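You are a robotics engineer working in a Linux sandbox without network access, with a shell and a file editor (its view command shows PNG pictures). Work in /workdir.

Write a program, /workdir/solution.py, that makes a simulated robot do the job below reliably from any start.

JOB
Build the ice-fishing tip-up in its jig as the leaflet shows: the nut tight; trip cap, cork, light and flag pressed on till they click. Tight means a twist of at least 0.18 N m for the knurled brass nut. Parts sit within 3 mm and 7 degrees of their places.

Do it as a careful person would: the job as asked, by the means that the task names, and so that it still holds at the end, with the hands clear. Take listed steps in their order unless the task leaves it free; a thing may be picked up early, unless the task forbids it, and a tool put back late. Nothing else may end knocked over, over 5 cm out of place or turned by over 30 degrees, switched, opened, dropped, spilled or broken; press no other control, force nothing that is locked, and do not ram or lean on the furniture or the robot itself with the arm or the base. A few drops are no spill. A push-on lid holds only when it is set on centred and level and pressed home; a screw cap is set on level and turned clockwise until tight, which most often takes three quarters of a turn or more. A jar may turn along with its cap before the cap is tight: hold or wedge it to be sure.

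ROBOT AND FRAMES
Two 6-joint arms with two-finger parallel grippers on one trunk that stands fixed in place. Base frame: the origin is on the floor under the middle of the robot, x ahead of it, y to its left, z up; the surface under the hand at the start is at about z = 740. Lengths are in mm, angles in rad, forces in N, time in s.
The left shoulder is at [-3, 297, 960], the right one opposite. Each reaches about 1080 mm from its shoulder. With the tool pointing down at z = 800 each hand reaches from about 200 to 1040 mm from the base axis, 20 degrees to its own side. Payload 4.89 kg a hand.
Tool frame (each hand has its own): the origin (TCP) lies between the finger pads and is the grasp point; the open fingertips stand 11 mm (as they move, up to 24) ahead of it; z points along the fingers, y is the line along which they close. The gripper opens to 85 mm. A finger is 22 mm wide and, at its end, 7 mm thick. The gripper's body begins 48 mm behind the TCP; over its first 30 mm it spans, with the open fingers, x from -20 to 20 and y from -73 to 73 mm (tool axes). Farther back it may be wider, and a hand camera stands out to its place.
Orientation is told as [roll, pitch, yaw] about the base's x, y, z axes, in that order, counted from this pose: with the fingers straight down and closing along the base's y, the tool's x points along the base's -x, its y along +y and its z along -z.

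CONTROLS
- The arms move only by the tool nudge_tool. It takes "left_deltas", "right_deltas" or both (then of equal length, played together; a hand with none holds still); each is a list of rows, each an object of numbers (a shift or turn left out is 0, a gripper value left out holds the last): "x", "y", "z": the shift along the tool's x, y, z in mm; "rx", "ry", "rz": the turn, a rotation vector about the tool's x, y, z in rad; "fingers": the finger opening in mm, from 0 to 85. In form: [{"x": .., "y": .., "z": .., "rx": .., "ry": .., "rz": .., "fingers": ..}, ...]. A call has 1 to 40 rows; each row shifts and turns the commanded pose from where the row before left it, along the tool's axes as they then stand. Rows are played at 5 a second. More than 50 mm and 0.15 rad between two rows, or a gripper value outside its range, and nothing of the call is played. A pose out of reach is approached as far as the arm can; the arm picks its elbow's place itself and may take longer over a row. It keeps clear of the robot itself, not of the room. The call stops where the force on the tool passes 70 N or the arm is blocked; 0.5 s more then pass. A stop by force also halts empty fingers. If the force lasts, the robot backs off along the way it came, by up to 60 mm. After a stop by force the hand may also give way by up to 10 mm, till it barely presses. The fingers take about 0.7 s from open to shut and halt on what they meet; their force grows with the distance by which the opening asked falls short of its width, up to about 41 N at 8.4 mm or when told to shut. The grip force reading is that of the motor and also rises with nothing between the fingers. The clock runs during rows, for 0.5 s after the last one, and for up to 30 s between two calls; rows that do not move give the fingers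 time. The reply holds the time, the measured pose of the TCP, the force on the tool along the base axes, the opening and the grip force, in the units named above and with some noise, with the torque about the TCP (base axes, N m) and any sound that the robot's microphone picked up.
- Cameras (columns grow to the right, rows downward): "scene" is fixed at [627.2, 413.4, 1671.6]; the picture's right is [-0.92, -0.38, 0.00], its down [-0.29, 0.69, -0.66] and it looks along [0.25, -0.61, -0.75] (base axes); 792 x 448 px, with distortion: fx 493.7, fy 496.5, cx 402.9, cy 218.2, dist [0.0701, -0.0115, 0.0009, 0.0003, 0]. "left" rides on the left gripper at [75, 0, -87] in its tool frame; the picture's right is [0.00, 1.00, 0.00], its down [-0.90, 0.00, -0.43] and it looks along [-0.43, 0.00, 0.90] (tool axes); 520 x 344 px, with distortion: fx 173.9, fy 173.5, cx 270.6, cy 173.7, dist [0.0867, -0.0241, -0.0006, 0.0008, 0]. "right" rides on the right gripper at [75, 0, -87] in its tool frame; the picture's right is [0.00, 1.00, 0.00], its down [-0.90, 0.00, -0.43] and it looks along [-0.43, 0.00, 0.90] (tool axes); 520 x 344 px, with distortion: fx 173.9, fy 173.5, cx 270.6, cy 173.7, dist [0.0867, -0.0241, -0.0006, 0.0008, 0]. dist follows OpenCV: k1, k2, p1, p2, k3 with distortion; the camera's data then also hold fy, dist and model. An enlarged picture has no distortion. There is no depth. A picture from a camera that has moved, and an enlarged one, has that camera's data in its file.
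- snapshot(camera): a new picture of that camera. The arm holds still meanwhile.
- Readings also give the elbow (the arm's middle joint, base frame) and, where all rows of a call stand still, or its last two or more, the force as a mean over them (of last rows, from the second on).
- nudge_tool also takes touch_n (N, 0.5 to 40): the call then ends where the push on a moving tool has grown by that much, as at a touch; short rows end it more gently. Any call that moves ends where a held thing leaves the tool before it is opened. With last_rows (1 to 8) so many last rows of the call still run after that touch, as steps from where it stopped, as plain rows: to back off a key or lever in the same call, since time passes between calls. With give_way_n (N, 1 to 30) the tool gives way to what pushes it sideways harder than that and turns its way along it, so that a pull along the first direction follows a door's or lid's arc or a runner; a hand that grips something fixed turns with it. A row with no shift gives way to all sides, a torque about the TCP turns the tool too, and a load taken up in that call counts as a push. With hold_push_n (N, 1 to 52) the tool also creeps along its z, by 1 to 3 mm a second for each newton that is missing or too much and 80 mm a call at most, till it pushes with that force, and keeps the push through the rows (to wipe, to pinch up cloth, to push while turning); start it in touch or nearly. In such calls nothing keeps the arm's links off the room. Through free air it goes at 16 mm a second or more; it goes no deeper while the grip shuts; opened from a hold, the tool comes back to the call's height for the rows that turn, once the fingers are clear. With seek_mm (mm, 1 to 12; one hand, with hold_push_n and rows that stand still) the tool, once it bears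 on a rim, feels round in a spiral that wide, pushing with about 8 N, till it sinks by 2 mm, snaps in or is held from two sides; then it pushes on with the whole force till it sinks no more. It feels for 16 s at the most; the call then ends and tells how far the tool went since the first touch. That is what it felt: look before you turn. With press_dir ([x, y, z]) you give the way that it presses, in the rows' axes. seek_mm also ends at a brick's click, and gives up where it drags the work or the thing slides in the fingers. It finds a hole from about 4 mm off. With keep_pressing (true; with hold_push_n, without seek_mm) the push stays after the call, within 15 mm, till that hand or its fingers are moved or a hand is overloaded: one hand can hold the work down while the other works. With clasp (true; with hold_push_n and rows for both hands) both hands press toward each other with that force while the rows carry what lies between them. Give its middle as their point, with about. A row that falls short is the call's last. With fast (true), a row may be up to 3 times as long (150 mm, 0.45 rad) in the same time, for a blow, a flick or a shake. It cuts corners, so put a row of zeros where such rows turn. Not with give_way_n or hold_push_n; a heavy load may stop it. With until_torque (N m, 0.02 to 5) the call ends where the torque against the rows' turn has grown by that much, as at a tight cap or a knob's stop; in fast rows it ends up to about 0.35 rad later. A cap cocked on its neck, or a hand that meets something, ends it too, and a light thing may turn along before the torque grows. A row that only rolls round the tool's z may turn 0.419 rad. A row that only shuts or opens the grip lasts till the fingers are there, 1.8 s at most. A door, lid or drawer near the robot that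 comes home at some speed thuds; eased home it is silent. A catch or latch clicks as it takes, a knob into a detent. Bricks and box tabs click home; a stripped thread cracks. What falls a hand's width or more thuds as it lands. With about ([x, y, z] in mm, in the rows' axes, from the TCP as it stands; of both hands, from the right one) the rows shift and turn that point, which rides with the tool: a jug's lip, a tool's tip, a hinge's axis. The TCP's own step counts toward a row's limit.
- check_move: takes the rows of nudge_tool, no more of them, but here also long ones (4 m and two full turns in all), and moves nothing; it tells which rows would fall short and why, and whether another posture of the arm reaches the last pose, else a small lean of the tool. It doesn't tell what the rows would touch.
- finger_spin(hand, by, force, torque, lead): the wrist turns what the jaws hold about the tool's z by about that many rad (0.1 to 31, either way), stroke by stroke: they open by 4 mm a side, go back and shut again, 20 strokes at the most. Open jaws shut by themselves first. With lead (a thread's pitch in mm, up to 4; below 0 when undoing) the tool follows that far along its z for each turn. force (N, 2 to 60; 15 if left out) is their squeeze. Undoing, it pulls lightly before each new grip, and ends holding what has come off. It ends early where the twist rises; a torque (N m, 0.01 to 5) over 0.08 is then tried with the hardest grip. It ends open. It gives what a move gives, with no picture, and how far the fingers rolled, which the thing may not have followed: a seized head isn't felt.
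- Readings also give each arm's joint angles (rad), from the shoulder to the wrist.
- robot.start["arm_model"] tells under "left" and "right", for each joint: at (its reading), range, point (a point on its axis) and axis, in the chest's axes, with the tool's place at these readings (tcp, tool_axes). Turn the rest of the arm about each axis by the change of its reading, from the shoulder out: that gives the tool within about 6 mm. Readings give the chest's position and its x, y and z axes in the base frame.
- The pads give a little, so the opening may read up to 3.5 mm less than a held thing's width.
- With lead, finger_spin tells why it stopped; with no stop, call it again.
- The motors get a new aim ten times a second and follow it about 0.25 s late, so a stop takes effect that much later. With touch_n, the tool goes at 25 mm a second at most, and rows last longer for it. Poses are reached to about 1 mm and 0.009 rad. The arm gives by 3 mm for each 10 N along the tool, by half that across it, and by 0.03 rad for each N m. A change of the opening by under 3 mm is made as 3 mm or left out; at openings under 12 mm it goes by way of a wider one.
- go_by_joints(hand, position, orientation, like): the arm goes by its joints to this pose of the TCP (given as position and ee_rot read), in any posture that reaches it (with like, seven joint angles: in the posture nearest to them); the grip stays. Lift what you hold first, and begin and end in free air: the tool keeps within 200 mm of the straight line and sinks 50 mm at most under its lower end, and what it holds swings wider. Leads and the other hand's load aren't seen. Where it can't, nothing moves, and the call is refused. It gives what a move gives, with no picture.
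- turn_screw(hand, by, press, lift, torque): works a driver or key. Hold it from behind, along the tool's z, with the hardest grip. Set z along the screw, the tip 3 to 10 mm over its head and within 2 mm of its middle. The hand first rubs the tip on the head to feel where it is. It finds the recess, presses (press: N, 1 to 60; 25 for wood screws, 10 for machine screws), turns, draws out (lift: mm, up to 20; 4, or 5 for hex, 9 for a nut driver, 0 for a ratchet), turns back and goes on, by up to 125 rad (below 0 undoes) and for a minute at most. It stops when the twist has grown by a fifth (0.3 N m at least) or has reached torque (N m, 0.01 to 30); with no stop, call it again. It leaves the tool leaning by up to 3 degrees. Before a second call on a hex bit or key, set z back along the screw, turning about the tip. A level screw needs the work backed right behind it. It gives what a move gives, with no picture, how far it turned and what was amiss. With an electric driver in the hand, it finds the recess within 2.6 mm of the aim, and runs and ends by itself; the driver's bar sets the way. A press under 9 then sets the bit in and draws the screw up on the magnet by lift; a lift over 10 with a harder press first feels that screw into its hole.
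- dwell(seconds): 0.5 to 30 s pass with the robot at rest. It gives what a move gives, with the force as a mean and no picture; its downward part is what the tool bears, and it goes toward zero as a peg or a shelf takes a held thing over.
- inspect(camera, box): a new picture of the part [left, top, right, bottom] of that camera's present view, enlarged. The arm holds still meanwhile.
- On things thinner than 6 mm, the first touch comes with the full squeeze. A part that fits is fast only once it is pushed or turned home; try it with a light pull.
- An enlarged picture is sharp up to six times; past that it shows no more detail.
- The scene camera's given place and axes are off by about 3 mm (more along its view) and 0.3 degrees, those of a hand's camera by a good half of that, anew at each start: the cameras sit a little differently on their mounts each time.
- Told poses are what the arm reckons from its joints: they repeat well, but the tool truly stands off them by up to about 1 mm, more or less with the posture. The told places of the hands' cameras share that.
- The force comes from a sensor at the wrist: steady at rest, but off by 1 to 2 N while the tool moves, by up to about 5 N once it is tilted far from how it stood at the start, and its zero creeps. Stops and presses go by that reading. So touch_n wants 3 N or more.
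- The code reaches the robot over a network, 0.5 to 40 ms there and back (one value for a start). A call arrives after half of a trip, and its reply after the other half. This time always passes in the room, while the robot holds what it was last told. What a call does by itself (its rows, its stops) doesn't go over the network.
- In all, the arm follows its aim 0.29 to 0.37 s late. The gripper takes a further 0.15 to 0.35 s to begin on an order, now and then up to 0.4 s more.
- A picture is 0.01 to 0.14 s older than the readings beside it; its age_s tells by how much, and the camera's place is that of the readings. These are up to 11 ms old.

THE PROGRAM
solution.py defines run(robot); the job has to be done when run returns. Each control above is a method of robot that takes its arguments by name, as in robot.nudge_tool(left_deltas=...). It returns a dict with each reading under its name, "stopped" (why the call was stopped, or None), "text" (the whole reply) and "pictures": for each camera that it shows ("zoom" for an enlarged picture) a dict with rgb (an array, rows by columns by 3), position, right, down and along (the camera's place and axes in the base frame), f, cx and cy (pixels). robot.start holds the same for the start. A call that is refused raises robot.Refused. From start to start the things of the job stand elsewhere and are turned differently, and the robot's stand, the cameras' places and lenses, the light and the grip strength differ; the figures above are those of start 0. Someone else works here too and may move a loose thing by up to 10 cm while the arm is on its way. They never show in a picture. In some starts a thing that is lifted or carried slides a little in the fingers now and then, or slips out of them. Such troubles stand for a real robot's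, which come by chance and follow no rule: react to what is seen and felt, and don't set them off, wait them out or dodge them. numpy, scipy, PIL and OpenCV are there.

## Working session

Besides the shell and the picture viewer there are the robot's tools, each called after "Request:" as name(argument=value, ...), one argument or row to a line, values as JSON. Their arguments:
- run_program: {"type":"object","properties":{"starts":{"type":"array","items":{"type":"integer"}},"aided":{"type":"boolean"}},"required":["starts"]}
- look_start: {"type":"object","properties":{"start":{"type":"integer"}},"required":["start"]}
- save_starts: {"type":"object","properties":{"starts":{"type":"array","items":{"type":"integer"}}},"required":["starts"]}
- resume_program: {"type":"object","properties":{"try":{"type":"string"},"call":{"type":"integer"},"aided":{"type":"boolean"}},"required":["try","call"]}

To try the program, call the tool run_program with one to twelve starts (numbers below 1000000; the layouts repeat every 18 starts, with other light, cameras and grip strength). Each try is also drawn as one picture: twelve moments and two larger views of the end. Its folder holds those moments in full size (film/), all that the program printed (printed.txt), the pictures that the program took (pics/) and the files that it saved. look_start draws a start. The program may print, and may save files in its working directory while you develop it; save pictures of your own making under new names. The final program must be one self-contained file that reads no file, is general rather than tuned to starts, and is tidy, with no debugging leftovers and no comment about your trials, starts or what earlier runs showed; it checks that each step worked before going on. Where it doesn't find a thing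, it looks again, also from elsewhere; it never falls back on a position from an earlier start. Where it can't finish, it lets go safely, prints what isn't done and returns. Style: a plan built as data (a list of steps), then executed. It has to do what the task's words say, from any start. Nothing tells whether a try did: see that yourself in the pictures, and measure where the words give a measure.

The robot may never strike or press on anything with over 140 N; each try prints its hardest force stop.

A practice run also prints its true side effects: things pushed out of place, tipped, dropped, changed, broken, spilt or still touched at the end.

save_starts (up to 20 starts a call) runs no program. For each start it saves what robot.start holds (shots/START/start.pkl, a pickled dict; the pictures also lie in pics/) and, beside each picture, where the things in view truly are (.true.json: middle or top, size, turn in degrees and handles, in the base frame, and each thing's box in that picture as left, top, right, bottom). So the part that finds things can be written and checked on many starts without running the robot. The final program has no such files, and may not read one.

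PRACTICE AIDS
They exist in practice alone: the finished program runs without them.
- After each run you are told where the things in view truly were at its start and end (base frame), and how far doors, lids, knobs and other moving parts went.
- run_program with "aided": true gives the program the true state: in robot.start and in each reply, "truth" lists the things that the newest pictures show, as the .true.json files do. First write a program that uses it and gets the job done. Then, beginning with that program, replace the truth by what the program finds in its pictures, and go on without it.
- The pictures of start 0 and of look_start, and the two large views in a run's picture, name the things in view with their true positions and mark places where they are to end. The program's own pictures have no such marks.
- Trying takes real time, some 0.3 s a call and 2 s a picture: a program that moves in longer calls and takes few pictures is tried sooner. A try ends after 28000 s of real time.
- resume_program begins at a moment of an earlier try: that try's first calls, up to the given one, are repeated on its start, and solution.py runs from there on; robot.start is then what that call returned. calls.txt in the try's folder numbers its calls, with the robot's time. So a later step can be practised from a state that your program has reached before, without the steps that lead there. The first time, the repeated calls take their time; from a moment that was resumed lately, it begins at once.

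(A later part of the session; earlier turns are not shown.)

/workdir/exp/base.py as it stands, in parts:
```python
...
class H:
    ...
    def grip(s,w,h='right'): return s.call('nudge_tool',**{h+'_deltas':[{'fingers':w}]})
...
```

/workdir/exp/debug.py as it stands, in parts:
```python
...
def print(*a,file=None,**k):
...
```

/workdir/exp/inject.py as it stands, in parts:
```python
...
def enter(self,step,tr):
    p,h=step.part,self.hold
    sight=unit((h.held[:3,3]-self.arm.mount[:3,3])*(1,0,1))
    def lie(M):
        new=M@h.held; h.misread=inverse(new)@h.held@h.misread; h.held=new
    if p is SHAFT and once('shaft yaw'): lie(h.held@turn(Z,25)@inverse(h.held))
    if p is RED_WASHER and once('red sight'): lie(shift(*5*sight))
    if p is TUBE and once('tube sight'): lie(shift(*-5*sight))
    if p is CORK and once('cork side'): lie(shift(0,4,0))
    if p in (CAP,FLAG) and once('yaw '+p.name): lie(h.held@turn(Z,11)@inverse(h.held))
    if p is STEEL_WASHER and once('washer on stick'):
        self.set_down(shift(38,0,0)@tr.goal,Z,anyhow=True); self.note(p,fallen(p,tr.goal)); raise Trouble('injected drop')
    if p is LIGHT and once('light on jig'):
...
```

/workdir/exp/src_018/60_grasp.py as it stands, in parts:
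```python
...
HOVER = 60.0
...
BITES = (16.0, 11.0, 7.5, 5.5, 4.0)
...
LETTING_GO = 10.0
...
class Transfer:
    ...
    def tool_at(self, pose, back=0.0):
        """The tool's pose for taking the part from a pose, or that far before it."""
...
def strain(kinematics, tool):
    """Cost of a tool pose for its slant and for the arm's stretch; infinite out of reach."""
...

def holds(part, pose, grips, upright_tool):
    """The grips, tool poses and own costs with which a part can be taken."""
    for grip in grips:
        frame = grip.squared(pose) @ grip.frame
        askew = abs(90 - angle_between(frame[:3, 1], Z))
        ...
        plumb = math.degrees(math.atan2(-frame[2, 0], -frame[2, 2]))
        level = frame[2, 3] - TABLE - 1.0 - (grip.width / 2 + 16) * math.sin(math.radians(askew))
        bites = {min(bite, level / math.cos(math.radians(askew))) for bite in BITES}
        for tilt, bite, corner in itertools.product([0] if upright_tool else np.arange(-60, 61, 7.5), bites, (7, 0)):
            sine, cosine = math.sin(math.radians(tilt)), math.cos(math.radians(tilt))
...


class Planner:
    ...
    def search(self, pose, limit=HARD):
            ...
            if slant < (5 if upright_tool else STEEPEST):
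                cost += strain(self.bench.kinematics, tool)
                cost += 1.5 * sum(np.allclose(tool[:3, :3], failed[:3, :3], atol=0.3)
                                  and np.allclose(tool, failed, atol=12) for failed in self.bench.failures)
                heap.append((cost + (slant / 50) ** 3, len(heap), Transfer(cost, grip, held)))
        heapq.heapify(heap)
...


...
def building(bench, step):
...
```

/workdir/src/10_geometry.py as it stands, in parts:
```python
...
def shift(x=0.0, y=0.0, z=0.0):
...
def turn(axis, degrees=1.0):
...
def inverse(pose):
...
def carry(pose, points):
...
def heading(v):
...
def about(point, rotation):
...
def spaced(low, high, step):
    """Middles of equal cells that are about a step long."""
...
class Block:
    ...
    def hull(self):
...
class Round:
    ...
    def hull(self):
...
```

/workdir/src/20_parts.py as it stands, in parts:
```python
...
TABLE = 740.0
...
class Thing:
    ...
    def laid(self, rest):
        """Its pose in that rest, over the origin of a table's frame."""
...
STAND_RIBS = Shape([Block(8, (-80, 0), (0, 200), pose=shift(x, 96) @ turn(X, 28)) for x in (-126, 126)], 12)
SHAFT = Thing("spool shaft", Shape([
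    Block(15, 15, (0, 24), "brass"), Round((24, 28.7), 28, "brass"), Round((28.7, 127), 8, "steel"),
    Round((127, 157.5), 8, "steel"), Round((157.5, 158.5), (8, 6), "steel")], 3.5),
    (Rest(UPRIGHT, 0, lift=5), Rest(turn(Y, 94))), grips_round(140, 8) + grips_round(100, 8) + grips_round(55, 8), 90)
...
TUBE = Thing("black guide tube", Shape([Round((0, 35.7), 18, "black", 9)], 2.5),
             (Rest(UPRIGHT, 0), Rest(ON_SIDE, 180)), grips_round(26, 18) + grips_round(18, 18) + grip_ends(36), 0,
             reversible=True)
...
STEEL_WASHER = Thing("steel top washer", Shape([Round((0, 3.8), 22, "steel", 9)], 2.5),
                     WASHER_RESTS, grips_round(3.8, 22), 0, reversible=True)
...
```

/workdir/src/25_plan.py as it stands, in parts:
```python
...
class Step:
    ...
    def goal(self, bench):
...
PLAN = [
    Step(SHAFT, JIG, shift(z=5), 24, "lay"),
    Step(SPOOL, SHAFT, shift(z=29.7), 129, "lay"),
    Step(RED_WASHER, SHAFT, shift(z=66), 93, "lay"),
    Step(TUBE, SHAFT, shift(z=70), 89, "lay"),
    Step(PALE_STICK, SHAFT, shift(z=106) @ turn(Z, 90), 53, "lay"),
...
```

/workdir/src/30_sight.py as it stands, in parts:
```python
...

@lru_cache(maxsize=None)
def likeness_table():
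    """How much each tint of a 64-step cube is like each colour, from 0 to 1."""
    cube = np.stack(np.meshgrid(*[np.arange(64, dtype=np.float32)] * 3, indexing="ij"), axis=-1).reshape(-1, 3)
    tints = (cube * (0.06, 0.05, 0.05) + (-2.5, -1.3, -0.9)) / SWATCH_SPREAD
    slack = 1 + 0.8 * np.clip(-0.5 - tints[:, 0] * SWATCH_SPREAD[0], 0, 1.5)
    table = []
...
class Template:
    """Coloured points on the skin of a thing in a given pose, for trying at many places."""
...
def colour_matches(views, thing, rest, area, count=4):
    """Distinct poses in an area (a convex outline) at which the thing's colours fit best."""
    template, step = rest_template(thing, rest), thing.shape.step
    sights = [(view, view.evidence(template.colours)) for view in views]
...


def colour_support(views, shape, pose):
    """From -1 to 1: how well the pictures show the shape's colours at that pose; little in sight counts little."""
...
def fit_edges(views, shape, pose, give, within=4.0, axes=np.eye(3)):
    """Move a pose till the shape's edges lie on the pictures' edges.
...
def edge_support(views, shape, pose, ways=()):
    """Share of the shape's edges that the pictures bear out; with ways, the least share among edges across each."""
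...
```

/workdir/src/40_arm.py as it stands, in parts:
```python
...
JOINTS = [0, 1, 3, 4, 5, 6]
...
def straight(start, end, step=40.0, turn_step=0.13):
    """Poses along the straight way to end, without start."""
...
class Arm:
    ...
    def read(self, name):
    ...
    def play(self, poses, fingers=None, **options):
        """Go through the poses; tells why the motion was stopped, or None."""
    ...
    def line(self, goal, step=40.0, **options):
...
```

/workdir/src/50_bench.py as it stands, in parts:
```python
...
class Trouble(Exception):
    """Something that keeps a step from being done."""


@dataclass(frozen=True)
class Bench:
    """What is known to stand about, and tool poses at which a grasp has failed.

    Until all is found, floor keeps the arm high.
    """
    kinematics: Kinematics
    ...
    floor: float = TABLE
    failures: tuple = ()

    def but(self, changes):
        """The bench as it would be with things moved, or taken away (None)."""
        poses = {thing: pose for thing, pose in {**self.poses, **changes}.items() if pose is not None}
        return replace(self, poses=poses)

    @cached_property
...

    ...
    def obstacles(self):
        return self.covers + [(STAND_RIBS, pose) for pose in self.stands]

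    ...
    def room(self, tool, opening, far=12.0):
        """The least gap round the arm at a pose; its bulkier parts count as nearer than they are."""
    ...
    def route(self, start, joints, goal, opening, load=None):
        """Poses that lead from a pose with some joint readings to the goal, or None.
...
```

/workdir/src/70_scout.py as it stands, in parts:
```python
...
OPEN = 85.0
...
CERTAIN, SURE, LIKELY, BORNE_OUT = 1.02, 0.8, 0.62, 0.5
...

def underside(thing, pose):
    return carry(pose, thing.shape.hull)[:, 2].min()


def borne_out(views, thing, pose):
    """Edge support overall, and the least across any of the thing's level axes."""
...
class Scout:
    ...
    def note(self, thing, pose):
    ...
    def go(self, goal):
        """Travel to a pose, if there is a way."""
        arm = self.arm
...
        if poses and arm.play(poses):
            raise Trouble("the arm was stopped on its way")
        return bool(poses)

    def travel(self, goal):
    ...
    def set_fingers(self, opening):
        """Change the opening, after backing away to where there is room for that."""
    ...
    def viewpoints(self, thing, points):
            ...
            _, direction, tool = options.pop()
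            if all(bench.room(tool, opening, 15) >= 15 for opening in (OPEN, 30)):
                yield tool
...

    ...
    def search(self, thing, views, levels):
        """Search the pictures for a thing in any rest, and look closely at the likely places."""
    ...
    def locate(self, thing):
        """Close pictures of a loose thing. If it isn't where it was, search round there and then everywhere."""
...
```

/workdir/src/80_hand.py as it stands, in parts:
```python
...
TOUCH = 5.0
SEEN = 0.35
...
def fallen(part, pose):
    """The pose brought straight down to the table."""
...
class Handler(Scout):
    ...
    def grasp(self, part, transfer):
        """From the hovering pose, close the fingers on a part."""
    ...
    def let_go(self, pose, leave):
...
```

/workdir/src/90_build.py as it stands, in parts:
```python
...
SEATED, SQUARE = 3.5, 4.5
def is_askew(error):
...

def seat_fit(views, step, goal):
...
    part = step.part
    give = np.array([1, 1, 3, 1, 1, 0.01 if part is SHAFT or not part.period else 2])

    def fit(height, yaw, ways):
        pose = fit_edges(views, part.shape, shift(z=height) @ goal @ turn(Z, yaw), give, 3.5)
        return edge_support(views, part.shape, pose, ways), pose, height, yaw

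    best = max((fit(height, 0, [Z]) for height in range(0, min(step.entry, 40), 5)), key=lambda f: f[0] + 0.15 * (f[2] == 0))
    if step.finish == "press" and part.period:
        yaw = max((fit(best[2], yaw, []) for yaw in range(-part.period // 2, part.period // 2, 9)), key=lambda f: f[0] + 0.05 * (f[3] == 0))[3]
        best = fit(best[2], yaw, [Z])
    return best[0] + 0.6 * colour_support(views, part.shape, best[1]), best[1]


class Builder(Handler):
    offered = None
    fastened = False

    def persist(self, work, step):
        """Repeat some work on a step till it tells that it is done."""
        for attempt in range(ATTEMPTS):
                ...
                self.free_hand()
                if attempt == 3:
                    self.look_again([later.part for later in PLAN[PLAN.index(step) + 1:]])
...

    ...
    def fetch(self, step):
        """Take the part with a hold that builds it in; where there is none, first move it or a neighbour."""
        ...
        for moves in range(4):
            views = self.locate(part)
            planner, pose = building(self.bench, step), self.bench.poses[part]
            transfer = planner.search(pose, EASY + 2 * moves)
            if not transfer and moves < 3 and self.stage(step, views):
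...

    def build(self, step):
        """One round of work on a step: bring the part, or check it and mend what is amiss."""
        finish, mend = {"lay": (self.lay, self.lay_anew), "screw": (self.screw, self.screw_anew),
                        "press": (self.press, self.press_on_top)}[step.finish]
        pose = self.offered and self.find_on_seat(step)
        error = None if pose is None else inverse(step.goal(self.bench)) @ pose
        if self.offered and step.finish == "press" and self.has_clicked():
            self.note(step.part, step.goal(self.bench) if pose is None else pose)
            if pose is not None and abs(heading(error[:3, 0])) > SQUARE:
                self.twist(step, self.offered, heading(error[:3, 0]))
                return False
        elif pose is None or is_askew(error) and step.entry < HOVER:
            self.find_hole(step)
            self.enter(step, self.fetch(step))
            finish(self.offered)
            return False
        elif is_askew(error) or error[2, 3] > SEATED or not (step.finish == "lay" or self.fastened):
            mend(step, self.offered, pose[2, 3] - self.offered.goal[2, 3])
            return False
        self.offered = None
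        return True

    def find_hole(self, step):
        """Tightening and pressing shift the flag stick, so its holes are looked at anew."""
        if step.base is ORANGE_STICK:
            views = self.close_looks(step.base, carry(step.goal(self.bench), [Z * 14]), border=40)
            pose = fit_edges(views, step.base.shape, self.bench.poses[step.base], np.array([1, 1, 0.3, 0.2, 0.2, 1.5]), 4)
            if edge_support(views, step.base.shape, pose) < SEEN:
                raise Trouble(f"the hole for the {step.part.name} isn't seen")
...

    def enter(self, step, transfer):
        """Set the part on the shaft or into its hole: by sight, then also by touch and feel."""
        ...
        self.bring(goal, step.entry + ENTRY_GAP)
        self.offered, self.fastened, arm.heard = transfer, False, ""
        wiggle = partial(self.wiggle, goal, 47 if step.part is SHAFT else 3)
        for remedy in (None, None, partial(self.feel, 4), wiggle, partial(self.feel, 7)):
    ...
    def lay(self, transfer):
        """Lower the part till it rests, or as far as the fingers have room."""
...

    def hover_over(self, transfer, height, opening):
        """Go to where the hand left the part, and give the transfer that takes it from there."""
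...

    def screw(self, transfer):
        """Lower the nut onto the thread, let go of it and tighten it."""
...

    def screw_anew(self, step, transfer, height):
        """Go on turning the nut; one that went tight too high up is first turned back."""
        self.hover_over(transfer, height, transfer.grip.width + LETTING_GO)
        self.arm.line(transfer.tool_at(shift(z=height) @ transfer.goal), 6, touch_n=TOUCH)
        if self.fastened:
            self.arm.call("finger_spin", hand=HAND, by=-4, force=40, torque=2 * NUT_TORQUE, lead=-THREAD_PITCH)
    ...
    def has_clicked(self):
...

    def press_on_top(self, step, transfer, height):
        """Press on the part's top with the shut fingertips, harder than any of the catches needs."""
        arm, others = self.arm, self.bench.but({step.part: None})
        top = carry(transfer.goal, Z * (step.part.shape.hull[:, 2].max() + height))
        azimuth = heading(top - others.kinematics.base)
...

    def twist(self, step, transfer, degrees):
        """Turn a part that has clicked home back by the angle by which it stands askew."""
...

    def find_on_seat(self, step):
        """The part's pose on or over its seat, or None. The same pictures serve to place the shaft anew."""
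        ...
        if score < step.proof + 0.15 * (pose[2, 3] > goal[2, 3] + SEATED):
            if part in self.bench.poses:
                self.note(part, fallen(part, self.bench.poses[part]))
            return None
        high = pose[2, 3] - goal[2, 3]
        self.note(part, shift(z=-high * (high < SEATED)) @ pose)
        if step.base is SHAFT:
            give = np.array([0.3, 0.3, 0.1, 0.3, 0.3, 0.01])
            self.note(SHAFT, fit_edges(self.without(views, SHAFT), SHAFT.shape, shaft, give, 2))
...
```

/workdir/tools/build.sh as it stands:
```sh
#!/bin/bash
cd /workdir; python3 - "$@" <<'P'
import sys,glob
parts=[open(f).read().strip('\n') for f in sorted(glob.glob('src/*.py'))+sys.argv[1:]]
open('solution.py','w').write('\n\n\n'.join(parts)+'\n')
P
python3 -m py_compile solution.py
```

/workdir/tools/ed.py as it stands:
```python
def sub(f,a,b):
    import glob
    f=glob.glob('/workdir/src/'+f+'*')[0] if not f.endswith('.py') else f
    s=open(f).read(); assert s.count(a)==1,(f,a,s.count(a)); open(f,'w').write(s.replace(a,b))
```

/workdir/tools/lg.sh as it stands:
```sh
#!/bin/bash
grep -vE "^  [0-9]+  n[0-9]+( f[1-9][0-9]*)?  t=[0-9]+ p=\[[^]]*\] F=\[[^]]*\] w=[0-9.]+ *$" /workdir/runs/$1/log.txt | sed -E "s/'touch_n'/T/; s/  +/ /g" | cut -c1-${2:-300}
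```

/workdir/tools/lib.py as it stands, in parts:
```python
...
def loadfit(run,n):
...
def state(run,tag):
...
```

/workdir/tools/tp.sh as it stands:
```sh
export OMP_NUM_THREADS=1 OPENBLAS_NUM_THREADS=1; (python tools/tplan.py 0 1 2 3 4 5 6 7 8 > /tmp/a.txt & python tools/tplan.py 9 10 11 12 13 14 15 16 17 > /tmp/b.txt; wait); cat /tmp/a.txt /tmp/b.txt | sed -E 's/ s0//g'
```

```bash
cd /workdir; f(){ bash tools/lg.sh $1 150 | grep -vE "^FIT [0-9]+ (hover|learn|slide)|^spot| f0 |n11 \{T: 7|n5 \{T: 10|^ [0-9]+ n" | sed -E 's/from \[/[/; s/ lean / /; s/stopped in row//; s/t=[0-9]+ //'; }; f 019_start13 | awk '/^STEP 4/,0' | grep -v "^> take" | head -42;
```

```text
STEP 4 pale cross stick call 182
> locate pale cross stick [357s]
FIT 28 confirm stick moved [-0.4 -0.5 0.1] [-0.2 -0.3 -0. ] edge 0.89/0.64 at [712.4 27.5 739.9] err [ 0.3 -0.5 -0.3] 
> enter [372s]
 lower [41] [ 0.1 -0.3 57.4] [-0.2 -0.3 0.1] height 39.7
INJECT askew pale cross stick
 lower [-3 8 3] [ 0.2 -0.2 40.2] [-0.2 -0.2 4.7] height 10.7
FIT 32 seat stick moved [0.4 0. 0.1] [ 0. -0. 0.4] edge 0.21/0.17 at [ 890.4 -235. 850.6] err [ 0.4 -1. -10.6] yaw 90.4/-85.0 askew False fastened Fal
STEP 5 orange flag stick call 206
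> locate orange flag stick [391s]
FIT 33 confirm stick moved [-0.3 -0.4 0.4] [ 0.1 -0.7 0. ] edge 0.70/0.63 at [798.1 69.9 740.2] err [-0.1 -0.1 0.1] 
> enter [402s]
 lower [31] [-0. -0.1 47.6] [ 0. 0. -0.] height 30.8
INJECT askew orange flag stick
 lower [-3 8 3] [-0.6 -0.2 30.6] [0. 0. 4.8] height 10.5
FIT 37 seat stick moved [0. 0. 0.] [-0. 0. -0.] edge 0.18/0.14 at [ 889.9 -234.9 850.5] err [ -0.1 0.1 -10.6] yaw 179.9/-175.0 NOT FOUND
> locate orange flag stick [425s]
FIT 38 confirm stick moved [2.3 0.8 0.8] [-0. -0.1 -1.5] edge 0.03/0.01 at [ 892.2 -234.1 741. ] err [ 2.2 0.9 -120.1] 
> search [443s]
FIT 39 confirm stick moved [-1.2 -0.2 0.2] [-0. 0.1 -0.8] edge 0.15/0.06 at [918. 280.8 751.6] err [ 36.3 512.4 -109.4] 
FIT 40 confirm stick moved [-1.3 -0. -0.1] [ 0.1 -0. -0.9] edge 0.14/0.08 at [936.4 274.1 751.3] err [ 36.2 512.5 -109.7] 
> search [459s]
> search [479s]
> search [522s]
PRINT Setback: the orange flag stick isn't found.
FIT 41 seat stick moved [ 1.1 -0. 0.3] [-0.2 0. -1. ] edge 0.77/0.73 at [ 891. -235. 850.9] err [ 0. 0.1 -0.3] yaw 178.9/179.0 askew False fastened Fa
STEP 6 steel top washer call 293
> locate steel top washer [581s]
FIT 42 confirm washer moved [-0.4 0. 0.7] [-0. -0. 0.] edge 0.99/0.95 at [870.2 64.9 754.1] err [ 0.2 -0.1 0. ] 
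INJECT washer on stick
> set_down [602s]
 lower [10] [-0.4 -0. 32.9] [-0. -0.2 0.2] height 9.6
 lower [-6. 3.5] [-0.2 0.1 9.6] [ 0.1 -0.1 0.2] height 5.6
PRINT Setback: injected drop.
> locate steel top washer [614s]
FIT 45 confirm washer moved [0. 0. 0.] [ 0. -0. -0.] edge 0.00/0.00 at [ 890. -234.8 740. ] err [ -37. 0.3 -131.1] 
> search [628s]
FIT 46 confirm washer moved [ 0.7 0.6 -0.8] [ 0. -0. 0.] edge 0.13/0.01 at [1045.1 -292.1 739.5] err [ 118.1 -57.1 -131.6] 
FIT 47 confirm washer moved [-1. 1.8 -0.1] [0. 0. 0.] edge 0.06/0.04 at [1033.2 -307.2 753.5] err [ 106.1 -72.2 -117.6] 
FIT 48 confirm washer moved [ 0.9 0.5 -0.8] [ 0. -0. -0.] edge 0.16/0.01 at [1045.2 -292.2 739.5] err [ 118.3 -57.2 -131.6] 
FIT 49 confirm washer moved [-0.5 1.9 -0.6] [-0. -0. -0.] edge 0.10/0.02 at [1054.1 -274.4 752.9] err [ 127.1 -39.4 -118.2] 
> search [636s]
```

```bash
cd /workdir; cat > /tmp/e3.py <<'E'
exec(open('/workdir/tools/ed.py').read())
sub('30','''@lru_cache(maxsize=None)
def rest_template(thing, rest):
    return Template(thing.shape, thing.laid(rest))


''','')
sub('30','rest_template(thing, rest), thing','Template(thing.shape, thing.laid(rest)), thing')
sub('50','''    """Something that keeps a step from being done."""
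''','''    """Something that keeps a step from being done."""


class Bump(Trouble):
    """The arm has met something where free air was expected."""
''')
sub('50','''    """What is known to stand about, and tool poses at which a grasp has failed.

    Until all is found, floor keeps the arm high.
''','''    """What is known to stand about, and tool poses that have led to trouble.

    Until all is found, floor keeps the arm high. Ghosts keep it out of places where a lost part may still be.
''')
sub('50','''    failures: tuple = ()
''','''    failures: tuple = ()
    ghosts: tuple = ()

    def failed_at(self, tool):
        return sum(np.allclose(tool[:3, :3], failed[:3, :3], atol=0.3) and np.allclose(tool, failed, atol=12)
                   for failed in self.failures)
''')
sub('50','return self.covers + [(STAND_RIBS, pose) for pose in self.stands]','return self.covers + [(STAND_RIBS, pose) for pose in self.stands] + list(self.ghosts)')
sub('60','''                cost += strain(self.bench.kinematics, tool)
                cost += 1.5 * sum(np.allclose(tool[:3, :3], failed[:3, :3], atol=0.3)
                                  and np.allclose(tool, failed, atol=12) for failed in self.bench.failures)
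''','''                cost += strain(self.bench.kinematics, tool) + 1.5 * self.bench.failed_at(tool)
''')
sub('60','''        level = frame[2, 3] - TABLE - 1.0 - (grip.width / 2 + 16) * math.sin(math.radians(askew))
        bites = {min(bite, level / math.cos(math.radians(askew))) for bite in BITES}
''','''        lowest = frame[2, 3] - 1.0 - (grip.width / 2 + 16) * math.sin(math.radians(askew))
        bites = {min(bite, (lowest - floor) / math.cos(math.radians(askew))) for bite in BITES for floor in floors}
''')
sub('60','''    """The grips, tool poses and own costs with which a part can be taken."""
''','''    """The grips, tool poses and own costs with which a part can be taken."""
    floors = [TABLE] + [underside(part, pose)] * (underside(part, pose) > TABLE + 2)
''')
sub('70','''def underside(thing, pose):
    return carry(pose, thing.shape.hull)[:, 2].min()


''','')
sub('60','''def holds(part''','''def underside(thing, pose):
    return carry(pose, thing.shape.hull)[:, 2].min()


def holds(part''')
sub('70','''        """Travel to a pose, if there is a way."""
        arm = self.arm
        poses = self.bench.route(arm.aim, arm.read("joint angles")[JOINTS], goal, arm.opening, self.load)
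        if poses and arm.play(poses):
            raise Trouble("the arm was stopped on its way")
''','''        """Travel to a pose, if there is a way; if stopped, go back the same way."""
        arm, start = self.arm, self.arm.aim
        poses = self.bench.route(start, arm.read("joint angles")[JOINTS], goal, arm.opening, self.load)
        if poses and arm.play(poses):
            passed = [start] + poses[:np.argmin([np.linalg.norm((pose - arm.pose)[:3] * (99, 99, 99, 1)) for pose in poses])]
            arm.play(straight(arm.aim, passed[-1], 20) + passed[-2::-1])
            self.bench = replace(self.bench, failures=self.bench.failures + (goal,))
            raise Bump("the arm was stopped on its way")
''')
sub('70','''            if all(bench.room(tool, opening, 15) >= 15 for opening in (OPEN, 30)):''','''            if not bench.failed_at(tool) and all(bench.room(tool, opening, 15) >= 15 for opening in (OPEN, 30)):''')
sub('90','''                if attempt == 3:''','''                if attempt == 3 or isinstance(trouble, Bump):''')
s=open('/workdir/src/90_build.py').read()
a=s.index('def seat_fit'); b=s.index('class Builder')
s=s[:a]+'''def seat_fit(views, step, goal):
    """Score and pose of a part that sits on or over its seat, however high and however turned."""
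    shape, turns = step.part.shape, step.part.period and step.part is not SHAFT
    give = np.array([1, 1, 3, 1, 1, 2 if turns else 0.01])

    def fit(height, yaw):
        pose = fit_edges(views, shape, shift(z=height) @ goal @ turn(Z, yaw), give, 3.5)
        level = edge_support(views, shape, pose, [Z])
        return (level + edge_support(views, shape, pose)) / 2 + 0.12 * (height == 0) + 0.04 * (yaw == 0), height, level, pose

    heights = range(0, min(step.entry, 40), 5)
    fits = [fit(height, 0) for height in heights]
    if turns:
        _, height, level, _ = max(fits, key=lambda result: result[0])
        widest = step.part.period / 2 if step.finish == "press" else 24
        yaws = spaced(-widest, widest, math.degrees(6 / shape.half[0]))
        fits += [fit(*place) for place in itertools.product([height] if level > BORNE_OUT else heights, yaws)]
    _, _, level, pose = max(fits, key=lambda result: result[0])
    return (level + 0.6 * colour_support(views, shape, pose)) * (level > SEEN), pose


'''+s[b:]
a=s.index('    def build(self'); b=s.index('    def find_hole')
s=s[:a]+'''    def build(self, step):
        """One round of work on a step: bring the part, or check it and mend what is amiss."""
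        finish, mend = {"lay": (self.lay, self.lay_anew), "screw": (self.screw, self.screw_anew),
                        "press": (self.press, self.press_on_top)}[step.finish]
        pose = self.offered and self.find_on_seat(step)
        seat, clicked = step.goal(self.bench), self.offered and step.finish == "press" and self.has_clicked()
        error = None if pose is None else inverse(seat) @ pose
        if clicked and pose is None:
            self.bench = replace(self.bench, ghosts=()).but({step.part: seat})
        elif pose is None or is_askew(error) and step.finish != "lay" and not self.fastened:
            self.find_hole(step)
            transfer = self.fetch(step)
            self.enter(step, transfer)
            finish(transfer)
            return False
        else:
            transfer, pose = replace(self.offered, goal=seat @ self.offered.goal), pose @ self.offered.goal
            seated = error[2, 3] < SEATED and (self.fastened or step.finish == "lay" and not is_askew(error))
            if not (seated or clicked):
                mend(step, transfer, pose)
                return False
            if step.finish == "press" and abs(heading(error[:3, 0])) > SQUARE:
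                self.twist(step, transfer, pose)
                return False
        self.offered = None
        return True

'''+s[b:]
a=s.index('    def hover_over'); b=s.index('    def screw(self')
s=s[:a]+'''    def hover_over(self, transfer, pose):
        """Go to where the hand left the part, and give the transfer that takes it from there."""
        transfer = replace(transfer, come=transfer.leave, opening=transfer.grip.width + LETTING_GO)
        self.set_fingers(transfer.opening)
        self.travel(transfer.tool_at(pose, HOVER))
        return transfer

    def lay_anew(self, step, transfer, pose):
        """Take hold of a part that has stuck on its way down, lift it a little, and set it straight."""
        transfer = self.hover_over(transfer, pose)
        self.note(step.part, pose)
        self.grasp(step.part, transfer)
        self.arm.line(shift(z=3) @ self.arm.aim)
        self.arm.line(shift(z=self.height(transfer.goal)) @ transfer.goal @ inverse(self.hold.held), touch_n=2 * TOUCH)
        self.lay(transfer)

'''+s[b:]
a=s.index('    def twist('); b=s.index('    def find_on_seat')
s=s[:a]+'''    def twist(self, step, transfer, pose):
        """Turn a part that has clicked home back by the angle by which it stands askew."""
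        transfer = self.hover_over(transfer, pose)
        self.note(step.part, pose)
        self.grasp(step.part, transfer)
        back = about(pose[:3, 3], turn(Z, heading(carry(transfer.goal @ inverse(pose), X) - carry(transfer.goal @ inverse(pose), 0 * X))))
        self.arm.line(back @ self.arm.aim, 1, until_torque=0.5)
        self.let_go(back @ pose, transfer.leave)

'''.replace('heading(carry(transfer.goal @ inverse(pose), X) - carry(transfer.goal @ inverse(pose), 0 * X))','heading((transfer.goal @ inverse(pose))[:3, 0])')+s[b:]
open('/workdir/src/90_build.py','w').write(s)
sub('90','''    def screw_anew(self, step, transfer, height):
        """Go on turning the nut; one that went tight too high up is first turned back."""
        self.hover_over(transfer, height, transfer.grip.width + LETTING_GO)
        self.arm.line(transfer.tool_at(shift(z=height) @ transfer.goal), 6, touch_n=TOUCH)
''','''    def screw_anew(self, step, transfer, pose):
        """Go on turning the nut; one that went tight too high up is first turned back."""
        height = (pose - transfer.goal)[2, 3]
        self.hover_over(transfer, shift(z=height) @ transfer.goal)
        self.arm.line(transfer.tool_at(shift(z=height) @ transfer.goal), 6, touch_n=TOUCH)
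''')
sub('90','''    def press_on_top(self, step, transfer, height):''','''    def press_on_top(self, step, transfer, pose):''')
sub('90','''        top = carry(transfer.goal, Z * (step.part.shape.hull[:, 2].max() + height))''','''        top = carry(pose, Z * step.part.shape.hull[:, 2].max())''')
sub('90','''        self.offered, self.fastened, arm.heard = transfer, False, ""
''','''        self.offered = replace(transfer, goal=inverse(step.goal(self.bench)) @ goal)
        self.fastened, arm.heard = False, ""
''')
sub('90','''            if part in self.bench.poses:
                self.note(part, fallen(part, self.bench.poses[part]))
            return None
        high = pose[2, 3] - goal[2, 3]
        self.note(part, shift(z=-high * (high < SEATED)) @ pose)
''','''            if part in self.bench.poses:
                self.note(part, fallen(part, self.bench.poses[part]))
            self.bench = replace(self.bench, ghosts=tuple((part.shape, shift(z=height) @ goal) for height in (0, 15)))
            return None
        high = pose[2, 3] - goal[2, 3]
        self.bench = replace(self.bench, ghosts=()).but({part: shift(z=-high * (high < SEATED)) @ pose})
''')
sub('90','''            views = self.locate(part)
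            planner, pose''','''            views = self.locate(part)
            self.bench = replace(self.bench, ghosts=())
            planner, pose''')
sub('90','''class Builder(Handler):
''','''class Builder(Handler):
    """Offered is the transfer that last brought a part to its seat, with its goal in the seat's frame."""
''')
sub('/workdir/exp/inject.py',"if p is SHAFT and once","if 0 and once")
sub('/workdir/exp/inject.py',"if p is TUBE and once","if 0 and once")
E
python /tmp/e3.py;  cat exp/debug.py exp/inject.py > /tmp/di.py; bash tools/build.sh /tmp/di.py; cat > /tmp/t.py <<'E'
import sys,time; sys.path.insert(0,'tools')
from lib import *
for run,n,i in (('019_start2',33,4),('019_start2',38,5),('019_start13',32,4),('019_start13',37,5),('019_start13',41,5),('018_start15',72,11),('018_start16',52,8),('018_start5',35,6)):
    F=loadfit(run,n); t0=time.time(); sc,p=seat_fit(F['views'],PLAN[i],F['pose']); e=inverse(F['pose'])@p
    print(run,n,F['name'],round(sc,2),e[:3,3].round(1),round(heading(e[:3,0]),1),round(time.time()-t0))
B=state('019_start2','build6'); P=shift(38,0,0)@PLAN[6].goal(B); B=B.but({STEEL_WASHER:P}); t=building(B,PLAN[6]).search(P); print(t and t.cost)
P=shift(700,-400,740); B=B.but({STEEL_WASHER:P}); t=building(B,PLAN[6]).search(P); print(t and t.cost)
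E
python /tmp/t.py
```

```text
019_start2 33 pale cross stick 1.28 [-0.7 -0.8 10.5] 4.7 18
019_start2 38 orange flag stick 1.18 [-1.2 -0.7 10.6] 5.2 20
019_start13 32 pale cross stick 1.26 [ 0.1 -0.4 10.9] 5.0 16
019_start13 37 orange flag stick 1.02 [ 0.3  0.4 10.6] 5.0 21
019_start13 41 orange flag stick 0.99 [-1.1  0.   0.3] -1.0 4
018_start15 72 red signal flag 0.5 [1.8 0.6 0.3] -8.5 5
018_start16 52 black trip cap 1.01 [-0.3 -0.3 -0.3] 2.4 2
018_start5 35 steel top washer 0.4 [ 0.1 -0.2 -1.5] -0.0 0Traceback (most recent call last):
  File "/tmp/t.py", line 6, in <module>
    B=state('019_start2','build6'); P=shift(38,0,0)@PLAN[6].goal(B); B=B.but({STEEL_WASHER:P}); t=building(B,PLAN[6]).search(P); print(t and t.cost)
                                                                                                  ~~~~~~~~~~~~~~~~~~~~~~~~~~^^^
  File "src/60_grasp.py", line 167, in search
    for grip, tool, cost in holds(self.part, pose, grips, upright_tool):
                            ~~~~~^^^^^^^^^^^^^^^^^^^^^^^^^^^^^^^^^^^^^^
  File "src/60_grasp.py", line 53, in holds
    floors = [TABLE] + [underside(part, pose)] * (underside(part, pose) > TABLE + 2)
                       ~~~~~~~~~~~~~~~~~~~~~~~~^~~~~~~~~~~~~~~~~~~~~~~~~~~~~~~~~~~~~
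TypeError: can't multiply sequence by non-int of type 'numpy.bool'
```

```bash
cd /workdir; python - <<'E'
exec(open('/workdir/tools/ed.py').read())
sub('60','''    floors = [TABLE] + [underside(part, pose)] * (underside(part, pose) > TABLE + 2)
''','''    floors = {TABLE, underside(part, pose)} if underside(part, pose) > TABLE + 2.5 else {TABLE}
''')
E
sed -i '/^for run/,/print(run/d' /tmp/t.py; python /tmp/t.py; bash tools/build.sh /tmp/di.py; (timeout 550 bash tools/tp.sh 2>&1 | tail -20 | cut -c1-150)
```

```text
6.569809539380962
3.572785021314062
0 21s nut 0.4 t15/15 w28 (0s) | ligh 0.6 t0/1 w18 (1s)
1 31s EARLY spoo 1.6 t15/15 w24 | EARLY ligh 1.7 t15/15 w6 | cap 2.2 t0/0 w68 (5s)
2 26s EARLY cork 1.3 t23/22 w20 | stic 3.2 t0/0 w22 (1s)
3 25s ligh 1.2 t0/1 w6 (3s)
4 46s nut 0.2 t15/15 w28 (0s) | cap 2.1 t0/0 w68 (5s) | ligh 3.9 t45/47 w16 (13s)
5 23s nut 0.1 t15/15 w28 (0s) | ligh 1.2 t1/1 w49 (3s)
6 25s EARLY stic 1.1 t23/23 w22 | EARLY cork 1.5 t15/11 w20 | nut 0.3 t23/23 w28 (0s) | ligh 0.6 t0/1 w18 (1s)
7 50s EARLY spoo 0.6 t0/0 w58 | EARLY stic 0.4 t0/0 w22 | nut 0.2 t23/22 w28 (1s) | cap 3.1 t15/15 w68 (5s) | ligh 4.7 t38/36 w16 (2s) | flag 0.9 t2/5
8 23s EARLY cap 0.5 t15/15 w16 | flag 0.9 t15/15 w21 (1s)
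9 23s cork 1.4 t23/21 w20 (1s)
10 31s EARLY cork 3.2 t1/2 w20 | ligh 0.6 t0/1 w18 (1s) | flag 1.1 t15/15 w21 (2s)
11 27s EARLY flag 1.9 t9/12 w21 | stic 2.1 t30/30 w22 (2s)
12 74s EARLY ligh 4.4 t45/45 w6 | cork 2.3 t3/4 w36 (5s) | flag 3.0 t9/15 w21 (2s)
13 27s EARLY flag 1.1 t23/20 w21 | ligh 0.9 t15/15 w16 (1s)
14 39s EARLY cork 3.9 t17/5 w20 | EARLY flag 1.0 t1/10 w21 | stic 4.1 t23/23 w22 (1s) | nut 0.1 t15/15 w28 (0s) | ligh 1.7 t0/1 w16 (2s)
15 33s EARLY spoo 1.0 t15/15 w58 | nut 0.9 t23/23 w28 (1s) | ligh 1.0 t8/7 w16 (2s) | flag 3.5 t8/8 w21 (4s)
16 27s EARLY stic 0.5 t0/0 w22 | EARLY flag 1.7 t23/25 w21 | cork 0.6 t8/6 w20 (1s) | ligh 0.6 t8/8 w18 (1s)
17 24s nut 0.1 t15/15 w28 (0s) | cork 2.9 t38/8 w36 (6s) | ligh 0.5 t8/5 w18 (1s)
```

Request:
run_program(
  starts=[2,13],
  aided=true,
)

```text
start 2: the program ran to its end; ended at 1385 s after 576 calls; force stops 0; side effects: none; picture: runs/020_start2/film.png
truly, at the start (base frame, mm): spool shaft middle [910.0, -460.0, 824.0], turned -90.0 degrees; line spool middle [667.0, -564.0, 758.0], turned 9.0 degrees; red drag washer middle [870.0, 10.0, 756.0], turned -90.0 degrees; black guide tube middle [783.0, -583.0, 758.0], turned 165.0 degrees; pale cross stick middle [961.0, -50.0, 750.0], turned -84.0 degrees; orange flag stick middle [772.0, 4.0, 750.0], turned 89.0 degrees; steel top washer middle [870.0, 65.0, 756.0], turned -90.0 degrees; knurled brass nut middle [772.0, -318.0, 747.0], turned -90.0 degrees; black trip cap middle [950.0, -400.0, 749.0], turned 161.0 degrees; red signal flag middle [774.0, -419.0, 746.0], turned -116.0 degrees; green strike light middle [745.0, -544.0, 749.0], turned -179.0 degrees; hook cork middle [958.0, -283.0, 749.0], turned 24.0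 degrees
truly, at the end (base frame, mm): spool shaft middle [890.0, -235.0, 825.0], turned -92.0 degrees; line spool middle [890.0, -235.0, 793.0], turned 156.0 degrees; red drag washer middle [891.0, -235.0, 813.0], turned -92.0 degrees; black guide tube middle [890.0, -235.0, 833.0], turned -168.0 degrees; pale cross stick middle [890.0, -235.0, 861.0], turned 90.0 degrees; orange flag stick middle [890.0, -235.0, 861.0], turned -180.0 degrees; steel top washer middle [890.0, -235.0, 873.0], turned -180.0 degrees; knurled brass nut middle [890.0, -235.0, 882.0], turned -100.0 degrees; black trip cap middle [890.0, -235.0, 904.0], turned 172.0 degrees; red signal flag middle [774.0, -419.0, 747.0], turned -116.0 degrees; green strike light middle [745.0, -544.0, 749.0], turned -179.0 degrees; hook cork middle [699.0, -288.0, 749.0], turned 131.0 degrees
Setback: the spool shaft has slipped out.
Setback: injected drop.
Setback: there is no way to take the steel top washer.
Setback: there is no way to take the steel top washer.
Setback: there is no way to take the steel top washer.
Setback: there is no way to take the steel top washer.
Giving up: the black trip cap can't be put in place.
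Not done: black trip cap, hook cork, green strike light, red signal flag.

start 13: the program ran to its end; ended at 1178 s after 621 calls; force stops 0; side effects: none; picture: runs/020_start13/film.png
truly, at the start (base frame, mm): spool shaft middle [910.0, -460.0, 824.0], turned -90.0 degrees; line spool middle [750.0, -497.0, 758.0], turned 88.0 degrees; red drag washer middle [870.0, 10.0, 756.0], turned -90.0 degrees; black guide tube middle [751.0, -343.0, 758.0], turned 116.0 degrees; pale cross stick middle [712.0, 28.0, 750.0], turned -88.0 degrees; orange flag stick middle [798.0, 70.0, 750.0], turned 105.0 degrees; steel top washer middle [870.0, 65.0, 756.0], turned -90.0 degrees; knurled brass nut middle [836.0, -561.0, 747.0], turned 122.0 degrees; black trip cap middle [826.0, -670.0, 749.0], turned 141.0 degrees; red signal flag middle [810.0, -333.0, 749.0], turned -92.0 degrees; green strike light middle [959.0, -506.0, 749.0], turned -64.0 degrees; hook cork middle [822.0, -615.0, 749.0], turned -54.0 degrees
truly, at the end (base frame, mm): spool shaft middle [950.0, -273.0, 753.0], turned 119.0 degrees; line spool middle [750.0, -497.0, 758.0], turned 88.0 degrees; red drag washer middle [870.0, 10.0, 756.0], turned -90.0 degrees; black guide tube middle [751.0, -343.0, 758.0], turned 116.0 degrees; pale cross stick middle [712.0, 28.0, 750.0], turned -88.0 degrees; orange flag stick middle [798.0, 70.0, 750.0], turned 105.0 degrees; steel top washer middle [870.0, 65.0, 756.0], turned -90.0 degrees; knurled brass nut middle [836.0, -561.0, 747.0], turned 122.0 degrees; black trip cap middle [826.0, -670.0, 749.0], turned 141.0 degrees; red signal flag middle [698.0, -639.0, 747.0], turned -165.0 degrees; green strike light middle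 [959.0, -506.0, 749.0], turned -64.0 degrees; hook cork middle [822.0, -615.0, 749.0], turned -54.0 degrees
Setback: there is no free way for the arm.
Setback: the spool shaft isn't found.
Setback: the spool shaft isn't found.
Setback: the spool shaft isn't found.
Setback: the spool shaft isn't found.
Setback: the spool shaft isn't found.
Setback: the spool shaft isn't found.
Setback: the spool shaft isn't found.
Setback: the spool shaft isn't found.
Setback: the spool shaft isn't found.
Giving up: the spool shaft can't be put in place.
Not done: spool shaft, line spool, red drag washer, black guide tube, pale cross stick, orange flag stick, steel top washer, knurled brass nut, black trip cap, hook cork, green strike light, red signal flag.
```

```bash
cd /workdir; f(){ bash tools/lg.sh $1 170 | grep -vE "^spot" | sed -E 's/from \[/[/; s/ lean / /; s/stopped in row//; s/t=[0-9]+ //'; }; f 020_start13 | awk '/^STEP 0/,0' | head -24; grep -A22 "^STEP 0" runs/020_start13/log.txt | tail -8 | cut -c1-140; echo; f 020_start2 | awk '/^STEP 0/,/^STEP 1/' | grep -vE "^FIT.*(hover|learn)" | head -24
```

```text
STEP 0 spool shaft call 58
> locate spool shaft [159s]
FIT 3 confirm shaft moved [-0.2 0.3 -1.4] [0. 0.3 0.1] edge 0.77/0.69 at [ 910.3 -459.7 744.9] err [-0.1 0.1 0.1] 
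> take spool shaft cost 0.1 w8 tilt 0/0 slide 0.0 goal [ 890. -235.3 744.6] [164s]
FIT 4 hover shaft moved [-0.1 -0.1 0. ] [-0.1 0. -0. ] edge 0.82/0.71 at [ 910.2 -459.9 744.9] err [-0.2 -0.1 0.1] 
 67 n11 {T: 7.0} p=[909.5, -460.0, 893.2] F=[0.6, 0.2, -0.5] w=24.4 
 68 n1 f0 p=[909.5, -460.0, 893.3] F=[0.8, 0.0, -0.3] w=8.0 
FIT 5 learn shaft moved [ 0. -0.2 0.1] [-0.1 -0.3 0. ] edge 0.76/0.62 at [ 910.5 -459.8 744.8] err [-0.2 -0.1 0.1] misread [-0.8 -0. 1.4] None
> enter [171s]
FIT 6 slide shaft moved [-33.8 0.1 -12.1] [ 0.1 -36.7 0. ] edge 0.78/0.54 at [ 969.1 -255.7 807. ] err [32.7 -8.8 13.9] shift 50.5
PRINT Setback: there is no free way for the arm.
 73 dwell n0 {'seconds': 1.5} p=[890.4, -235.3, 929.7] F=[-0.5, -0.2, -0.9] w=7.2 
> set_down [177s]
 74 n8 p=[909.8, -458.7, 924.9] F=[0.0, -0.4, -0.8] w=0.0  8: the held thing left the tool; the commanded pose is now the measured one
 77 n5 {T: 10.0} p=[890.8, -234.2, 990.2] F=[0.0, -0.4, -0.8] w=16.8 
FIT 7 seat shaft moved [0. 0. 0.] [ 0. -0. 0.] edge 0.03/0.03 at [ 890. -235.3 744.6] err [-60. 37.7 70.8] yaw -0.1/119.0 NOT FOUND
> locate spool shaft [186s]
FIT 8 confirm shaft moved [ 0.5 -2.4 -0.5] [0. 0. 0.7] edge 0.11/0.07 at [ 968.7 -256.9 745. ] err [-27.1 27.8 55.5] 
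> search [197s]
FIT 9 confirm shaft moved [-0.2 -0.5 1.4] [-0.1 0.1 0. ] edge 0.36/0.34 at [ 883.4 -311.6 758.5] err [ 1.7 1.2 -0. ] 
FIT 10 confirm shaft moved [-4.1 -0.5 0.8] [-0.1 0.1 -0.8] edge 0.32/0.22 at [1016.7 -232.8 757.4] err [-2.2 1.2 -0.7] 
> search [204s]
> search [220s]
FIT 11 confirm shaft moved [0.3 0.3 2.5] [-0.4 0.5 0.1] edge 0.37/0.30 at [ 880.5 -314.3 759.8] err [-1.5 -1.1 0.4] 
  71  n18  t=171 p=[890.4, -235.0, 929.6] F=[-0.1, -0.3, -0.6] w=7.2 
FIT 6 slide shaft moved [-33.8   0.1 -12.1] [  0.1 -36.7   0. ] edge 0.78/0.54 at [ 969.1 -255.7  807. ] err [32.7 -8.8 13.9] shift 50.5
PRINT Setback: there is no free way for the arm.
  73 dwell n0 {'seconds': 1.5} t=174 p=[890.4, -235.3, 929.7] F=[-0.5, -0.2, -0.9] w=7.2 
> set_down  [177s]
  74  n8  t=176 p=[909.8, -458.7, 924.9] F=[0.0, -0.4, -0.8] w=0.0 stopped in row 8: the held thing left the tool; the commanded pose is now
  75  n9  t=179 p=[890.6, -234.2, 930.0] F=[0.3, -1.1, 0.1] w=0.0 
  76  n1 f17  t=180 p=[890.5, -234.1, 930.2] F=[0.1, -1.1, 0.0] w=16.8 

STEP 0 spool shaft call 59
> locate spool shaft [331s]
FIT 3 confirm shaft moved [-0.6 -0.3 -1. ] [-0.2 0.2 0.4] edge 0.81/0.55 at [ 910.8 -460.3 746.2] err [ 0.3 -0.4 1.5] 
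> take spool shaft cost 0.1 w8 tilt 0/0 slide 0.0 goal [ 890.5 -235. 745.3] [336s]
 68 n11 {T: 7.0} p=[910.4, -459.9, 893.8] F=[0.2, 0.0, 0.5] w=24.4 
 70 n1 f0 p=[909.6, -460.3, 893.6] F=[-0.3, -0.1, 0.4] w=7.9 
 72 n7 p=[910.1, -460.3, 954.7] F=[-0.2, -0.2, 0.6] w=0.0  7: the held thing left the tool; the commanded pose is now the measured one
PRINT Setback: the spool shaft has slipped out.
 73 dwell n0 {'seconds': 1.5} p=[910.2, -460.3, 954.6] F=[-0.3, -0.3, -0.2] w=0.0 
 75 n5 {T: 10.0} p=[909.7, -460.3, 1014.1] F=[0.1, -0.1, 0.0] w=18.0 
> locate spool shaft [347s]
FIT 6 confirm shaft moved [ 0.2 -0.1 0.9] [-0.1 0.1 0. ] edge 0.80/0.58 at [ 911.2 -460.4 741. ] err [-0. -0.5 -3.8] 
> take spool shaft cost 0.1 w8 tilt 0/0 slide 0.0 goal [ 890.5 -235. 745.3] [354s]
 84 n11 {T: 7.0} p=[910.7, -460.7, 888.9] F=[0.1, 0.0, 0.1] w=24.4 
 85 n1 f0 p=[910.7, -460.7, 888.9] F=[-0.1, 0.0, 0.7] w=7.9 
> enter [361s]
FIT 9 slide shaft moved [ 0. -0. 0.] [-0. 0. 0.] edge 0.84/0.66 at [ 892.4 -233.6 781.5] err [ 1.2 -0.1 -5.3] shift 0.1
 92 n17 {T: 5.0} p=[890.7, -235.4, 910.7] F=[0.2, -0.2, 0.5] w=7.9  16: TOUCH
 lower [12] [ 0.2 -0.1 28.9] [ 0.3 -0. 0.2] height 17.4
FIT 10 slide shaft moved [-1.5 0.1 0.8] [-0.1 1.5 0. ] edge 0.88/0.74 at [ 890.4 -235. 783.8] err [ 1.3 -0.2 -2. ] shift 1.3
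 96 n18 {T: 5.0} p=[889.0, -235.2, 910.6] F=[-0.2, -0.5, 0.7] w=7.9  11: TOUCH
 lower [12] [-0.3 0.1 29.4] [ 0.2 -0.2 0.2] height 21.3
FIT 11 slide shaft moved [-0. -0.1 2. ] [-0.1 1.3 0. ] edge 0.89/0.74 at [ 891.1 -234.7 779.8] err [ 1.4 0.3 -2. ] shift 1.3
 103 n17 {T: 5.0} p=[888.2, -235.8, 910.8] F=[0.0, 0.5, 0.5] w=7.9  12: TOUCH
```

```bash
cd /workdir; f(){ bash tools/lg.sh $1 150 | grep -vE "^spot|^FIT [0-9]+ (hover|learn|slide)| f0 |n11 \{T: 7|n5 \{T: 10" | sed -E 's/from \[/[/; s/ lean / /; s/stopped in row//; s/t=[0-9]+ //'; }; f 020_start2 | awk '/^STEP 4/,/^STEP 6/' | grep -E "anew|seat|lower" | head -12; f 020_start2 | awk '/injected drop/,/^STEP 7/' | grep -E "confirm|take|PRINT|seat" | tail -12;  f 020_start2 | awk '/^STEP 7/,0' | grep -E "finger|anew|seat|twist|torque" | head -14
```

```text
 lower [10] [ 0.1 0.8 31.1] [-0.2 0.2 -0.1] height 9.5
 lower [-6. 3.5] [0.1 0.9 9.5] [ 0.1 -0.2 -0.1] height -1.8
 lower [41] [ 0.1 0.4 58.1] [ 0. 0. -0.2] height 41.5
 lower [-3 8 3] [ 0.4 -0. 41.7] [0. 0. 4.7] height 9.9
FIT 34 seat stick moved [ 0.7 -0.3 10.3] [-0. 0. 4.8] edge 0.89/0.73 at [ 891. -235.4 861.6] err [-0.1 -0.4 0.4] yaw 94.7/95.0 askew False fastened Fa
> lay_anew [601s]
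 lower [-3. 8. 3.] [ 0.3 -0.1 13.8] [-0.1 0.1 0. ] height -0.1
FIT 35 seat stick moved [ 0.3 -0.3 -0. ] [ 0.1 0.1 -0.1] edge 0.90/0.78 at [ 890.5 -235.4 851.3] err [ 0.5 -0.4 0. ] yaw 89.8/90.0 askew False fastene
 lower [31] [-0.2 0.6 48. ] [-0.2 0.3 0.1] height 31.0
 lower [-3 8 3] [-0.1 0.2 31. ] [-0.2 0.3 4.8] height 10.2
FIT 40 seat stick moved [-0.4 -0.2 0.3] [ 0. -0.1 -0.8] edge 0.85/0.82 at [ 890. -235.2 851.6] err [-0.1 -0.2 0.4] yaw 179.1/179.0 askew False fastene
FIT 53 confirm washer moved [-0.2 -0.2 -0.6] [ 0. -0. -0.] edge 0.95/0.93 at [ 926.7 -235.6 870.1] err [ 0.6 -0.6 -1. ] 
FIT 54 confirm washer moved [-0.1 -0.2 -0.5] [ 0. -0. 0.] edge 0.94/0.91 at [ 926.6 -235.6 870.2] err [ 0.7 -0.6 -0.9] 
PRINT Setback: there is no way to take the steel top washer.
FIT 55 confirm washer moved [ 0.2 0.1 -0.1] [-0. -0. -0.] edge 0.95/0.92 at [ 926.9 -235.5 870.1] err [ 0.8 -0.5 -1. ] 
PRINT Setback: there is no way to take the steel top washer.
FIT 56 confirm washer moved [-0.2 -0.2 0.2] [-0. -0. -0.] edge 0.96/0.91 at [ 926.7 -235.7 870.3] err [ 0.7 -0.7 -0.8] 
PRINT Setback: there is no way to take the steel top washer.
FIT 57 confirm washer moved [ 0. 0.2 -0. ] [ 0. -0. 0.] edge 0.95/0.87 at [ 926.7 -235.5 870.3] err [ 0.7 -0.5 -0.8] 
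PRINT Setback: there is no way to take the steel top washer.
FIT 58 confirm washer moved [-0.5 -0.3 0.7] [-0. -0. -0.] edge 0.92/0.90 at [ 926.3 -235.8 871. ] err [ 0.2 -0.8 -0.1] 
> take steel top washer cost 6.8 w22 tilt 0/0 slide 4.0 goal [ 890.3 -234.8 871.3] [925s]
FIT 62 seat washer moved [ 0.1 0.2 -1.4] [ 0.1 0. -0. ] edge 0.96/0.91 at [ 890.3 -234.7 869.9] err [ 0.3 0.3 -1.2] askew False fastened False
 412 finger_spin n0 {'by': 10, 'force': 20, 'torque': 0.3, 'lead': 1.25} p=[890.7, -234.3, 907.0] F=[0.2, 0.2, -0.3] w=41.5 fingers rolled: 10.0
FIT 67 seat nut moved [-0. 0.1 4.5] [-0. 0.2 -0. ] edge 0.92/0.80 at [ 890.3 -235. 879.8] err [ 0.2 -0. -0.4] askew False fastened False
> screw_anew [1046s]
 425 finger_spin n0 {'by': 20, 'force': 20, 'torque': 0.3, 'lead': 1.25} p=[890.0, -235.3, 903.8] F=[0.0, -0.4, 0.6] w=41.5 fingers rolled: 18.
 428 finger_spin n0 {'by': 20, 'force': 20, 'torque': 0.3, 'lead': 1.25} p=[891.4, -234.9, 899.9] F=[0.4, -0.3, 0.2] w=41.5 fingers rolled: 9.8
FIT 68 seat nut moved [-0.1 -0.2 -0.7] [0. 0.1 0. ] edge 0.96/0.93 at [ 890.3 -235.3 874.6] err [ 0.2 -0.3 -0.5] askew False fastened True
FIT 73 seat cap moved [ 0.1 -0. -0.5] [ 0.1 -0.4 -7.6] edge 0.86/0.80 at [ 890.5 -235.1 894.2] err [ 0.4 -0.2 -0.9] yaw -7.7/171.0 askew True fastened
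> twist [1264s]
 469 n2 {'until_torque': 0.5} p=[890.3, -235.2, 919.0] F=[0.5, 0.3, 0.4] w=16.1 
FIT 74 seat cap moved [ 0.1 -0.2 -0.9] [ 0.2 -0.3 -6.9] edge 0.85/0.76 at [ 890.6 -235.3 893.9] err [ 0.5 -0.4 -1.2] yaw -7.0/172.0 askew True fastene
> twist [1279s]
 481 n1 {'until_torque': 0.5} p=[890.7, -235.1, 919.2] F=[0.1, -0.1, 0.3] w=16.1 
FIT 75 seat cap moved [ 0.1 -0.2 -0.8] [-0. -0.5 -7. ] edge 0.87/0.78 at [ 890.5 -235.3 894. ] err [ 0.4 -0.3 -1.2] yaw -7.1/172.0 askew True fastened
> twist [1295s]
```

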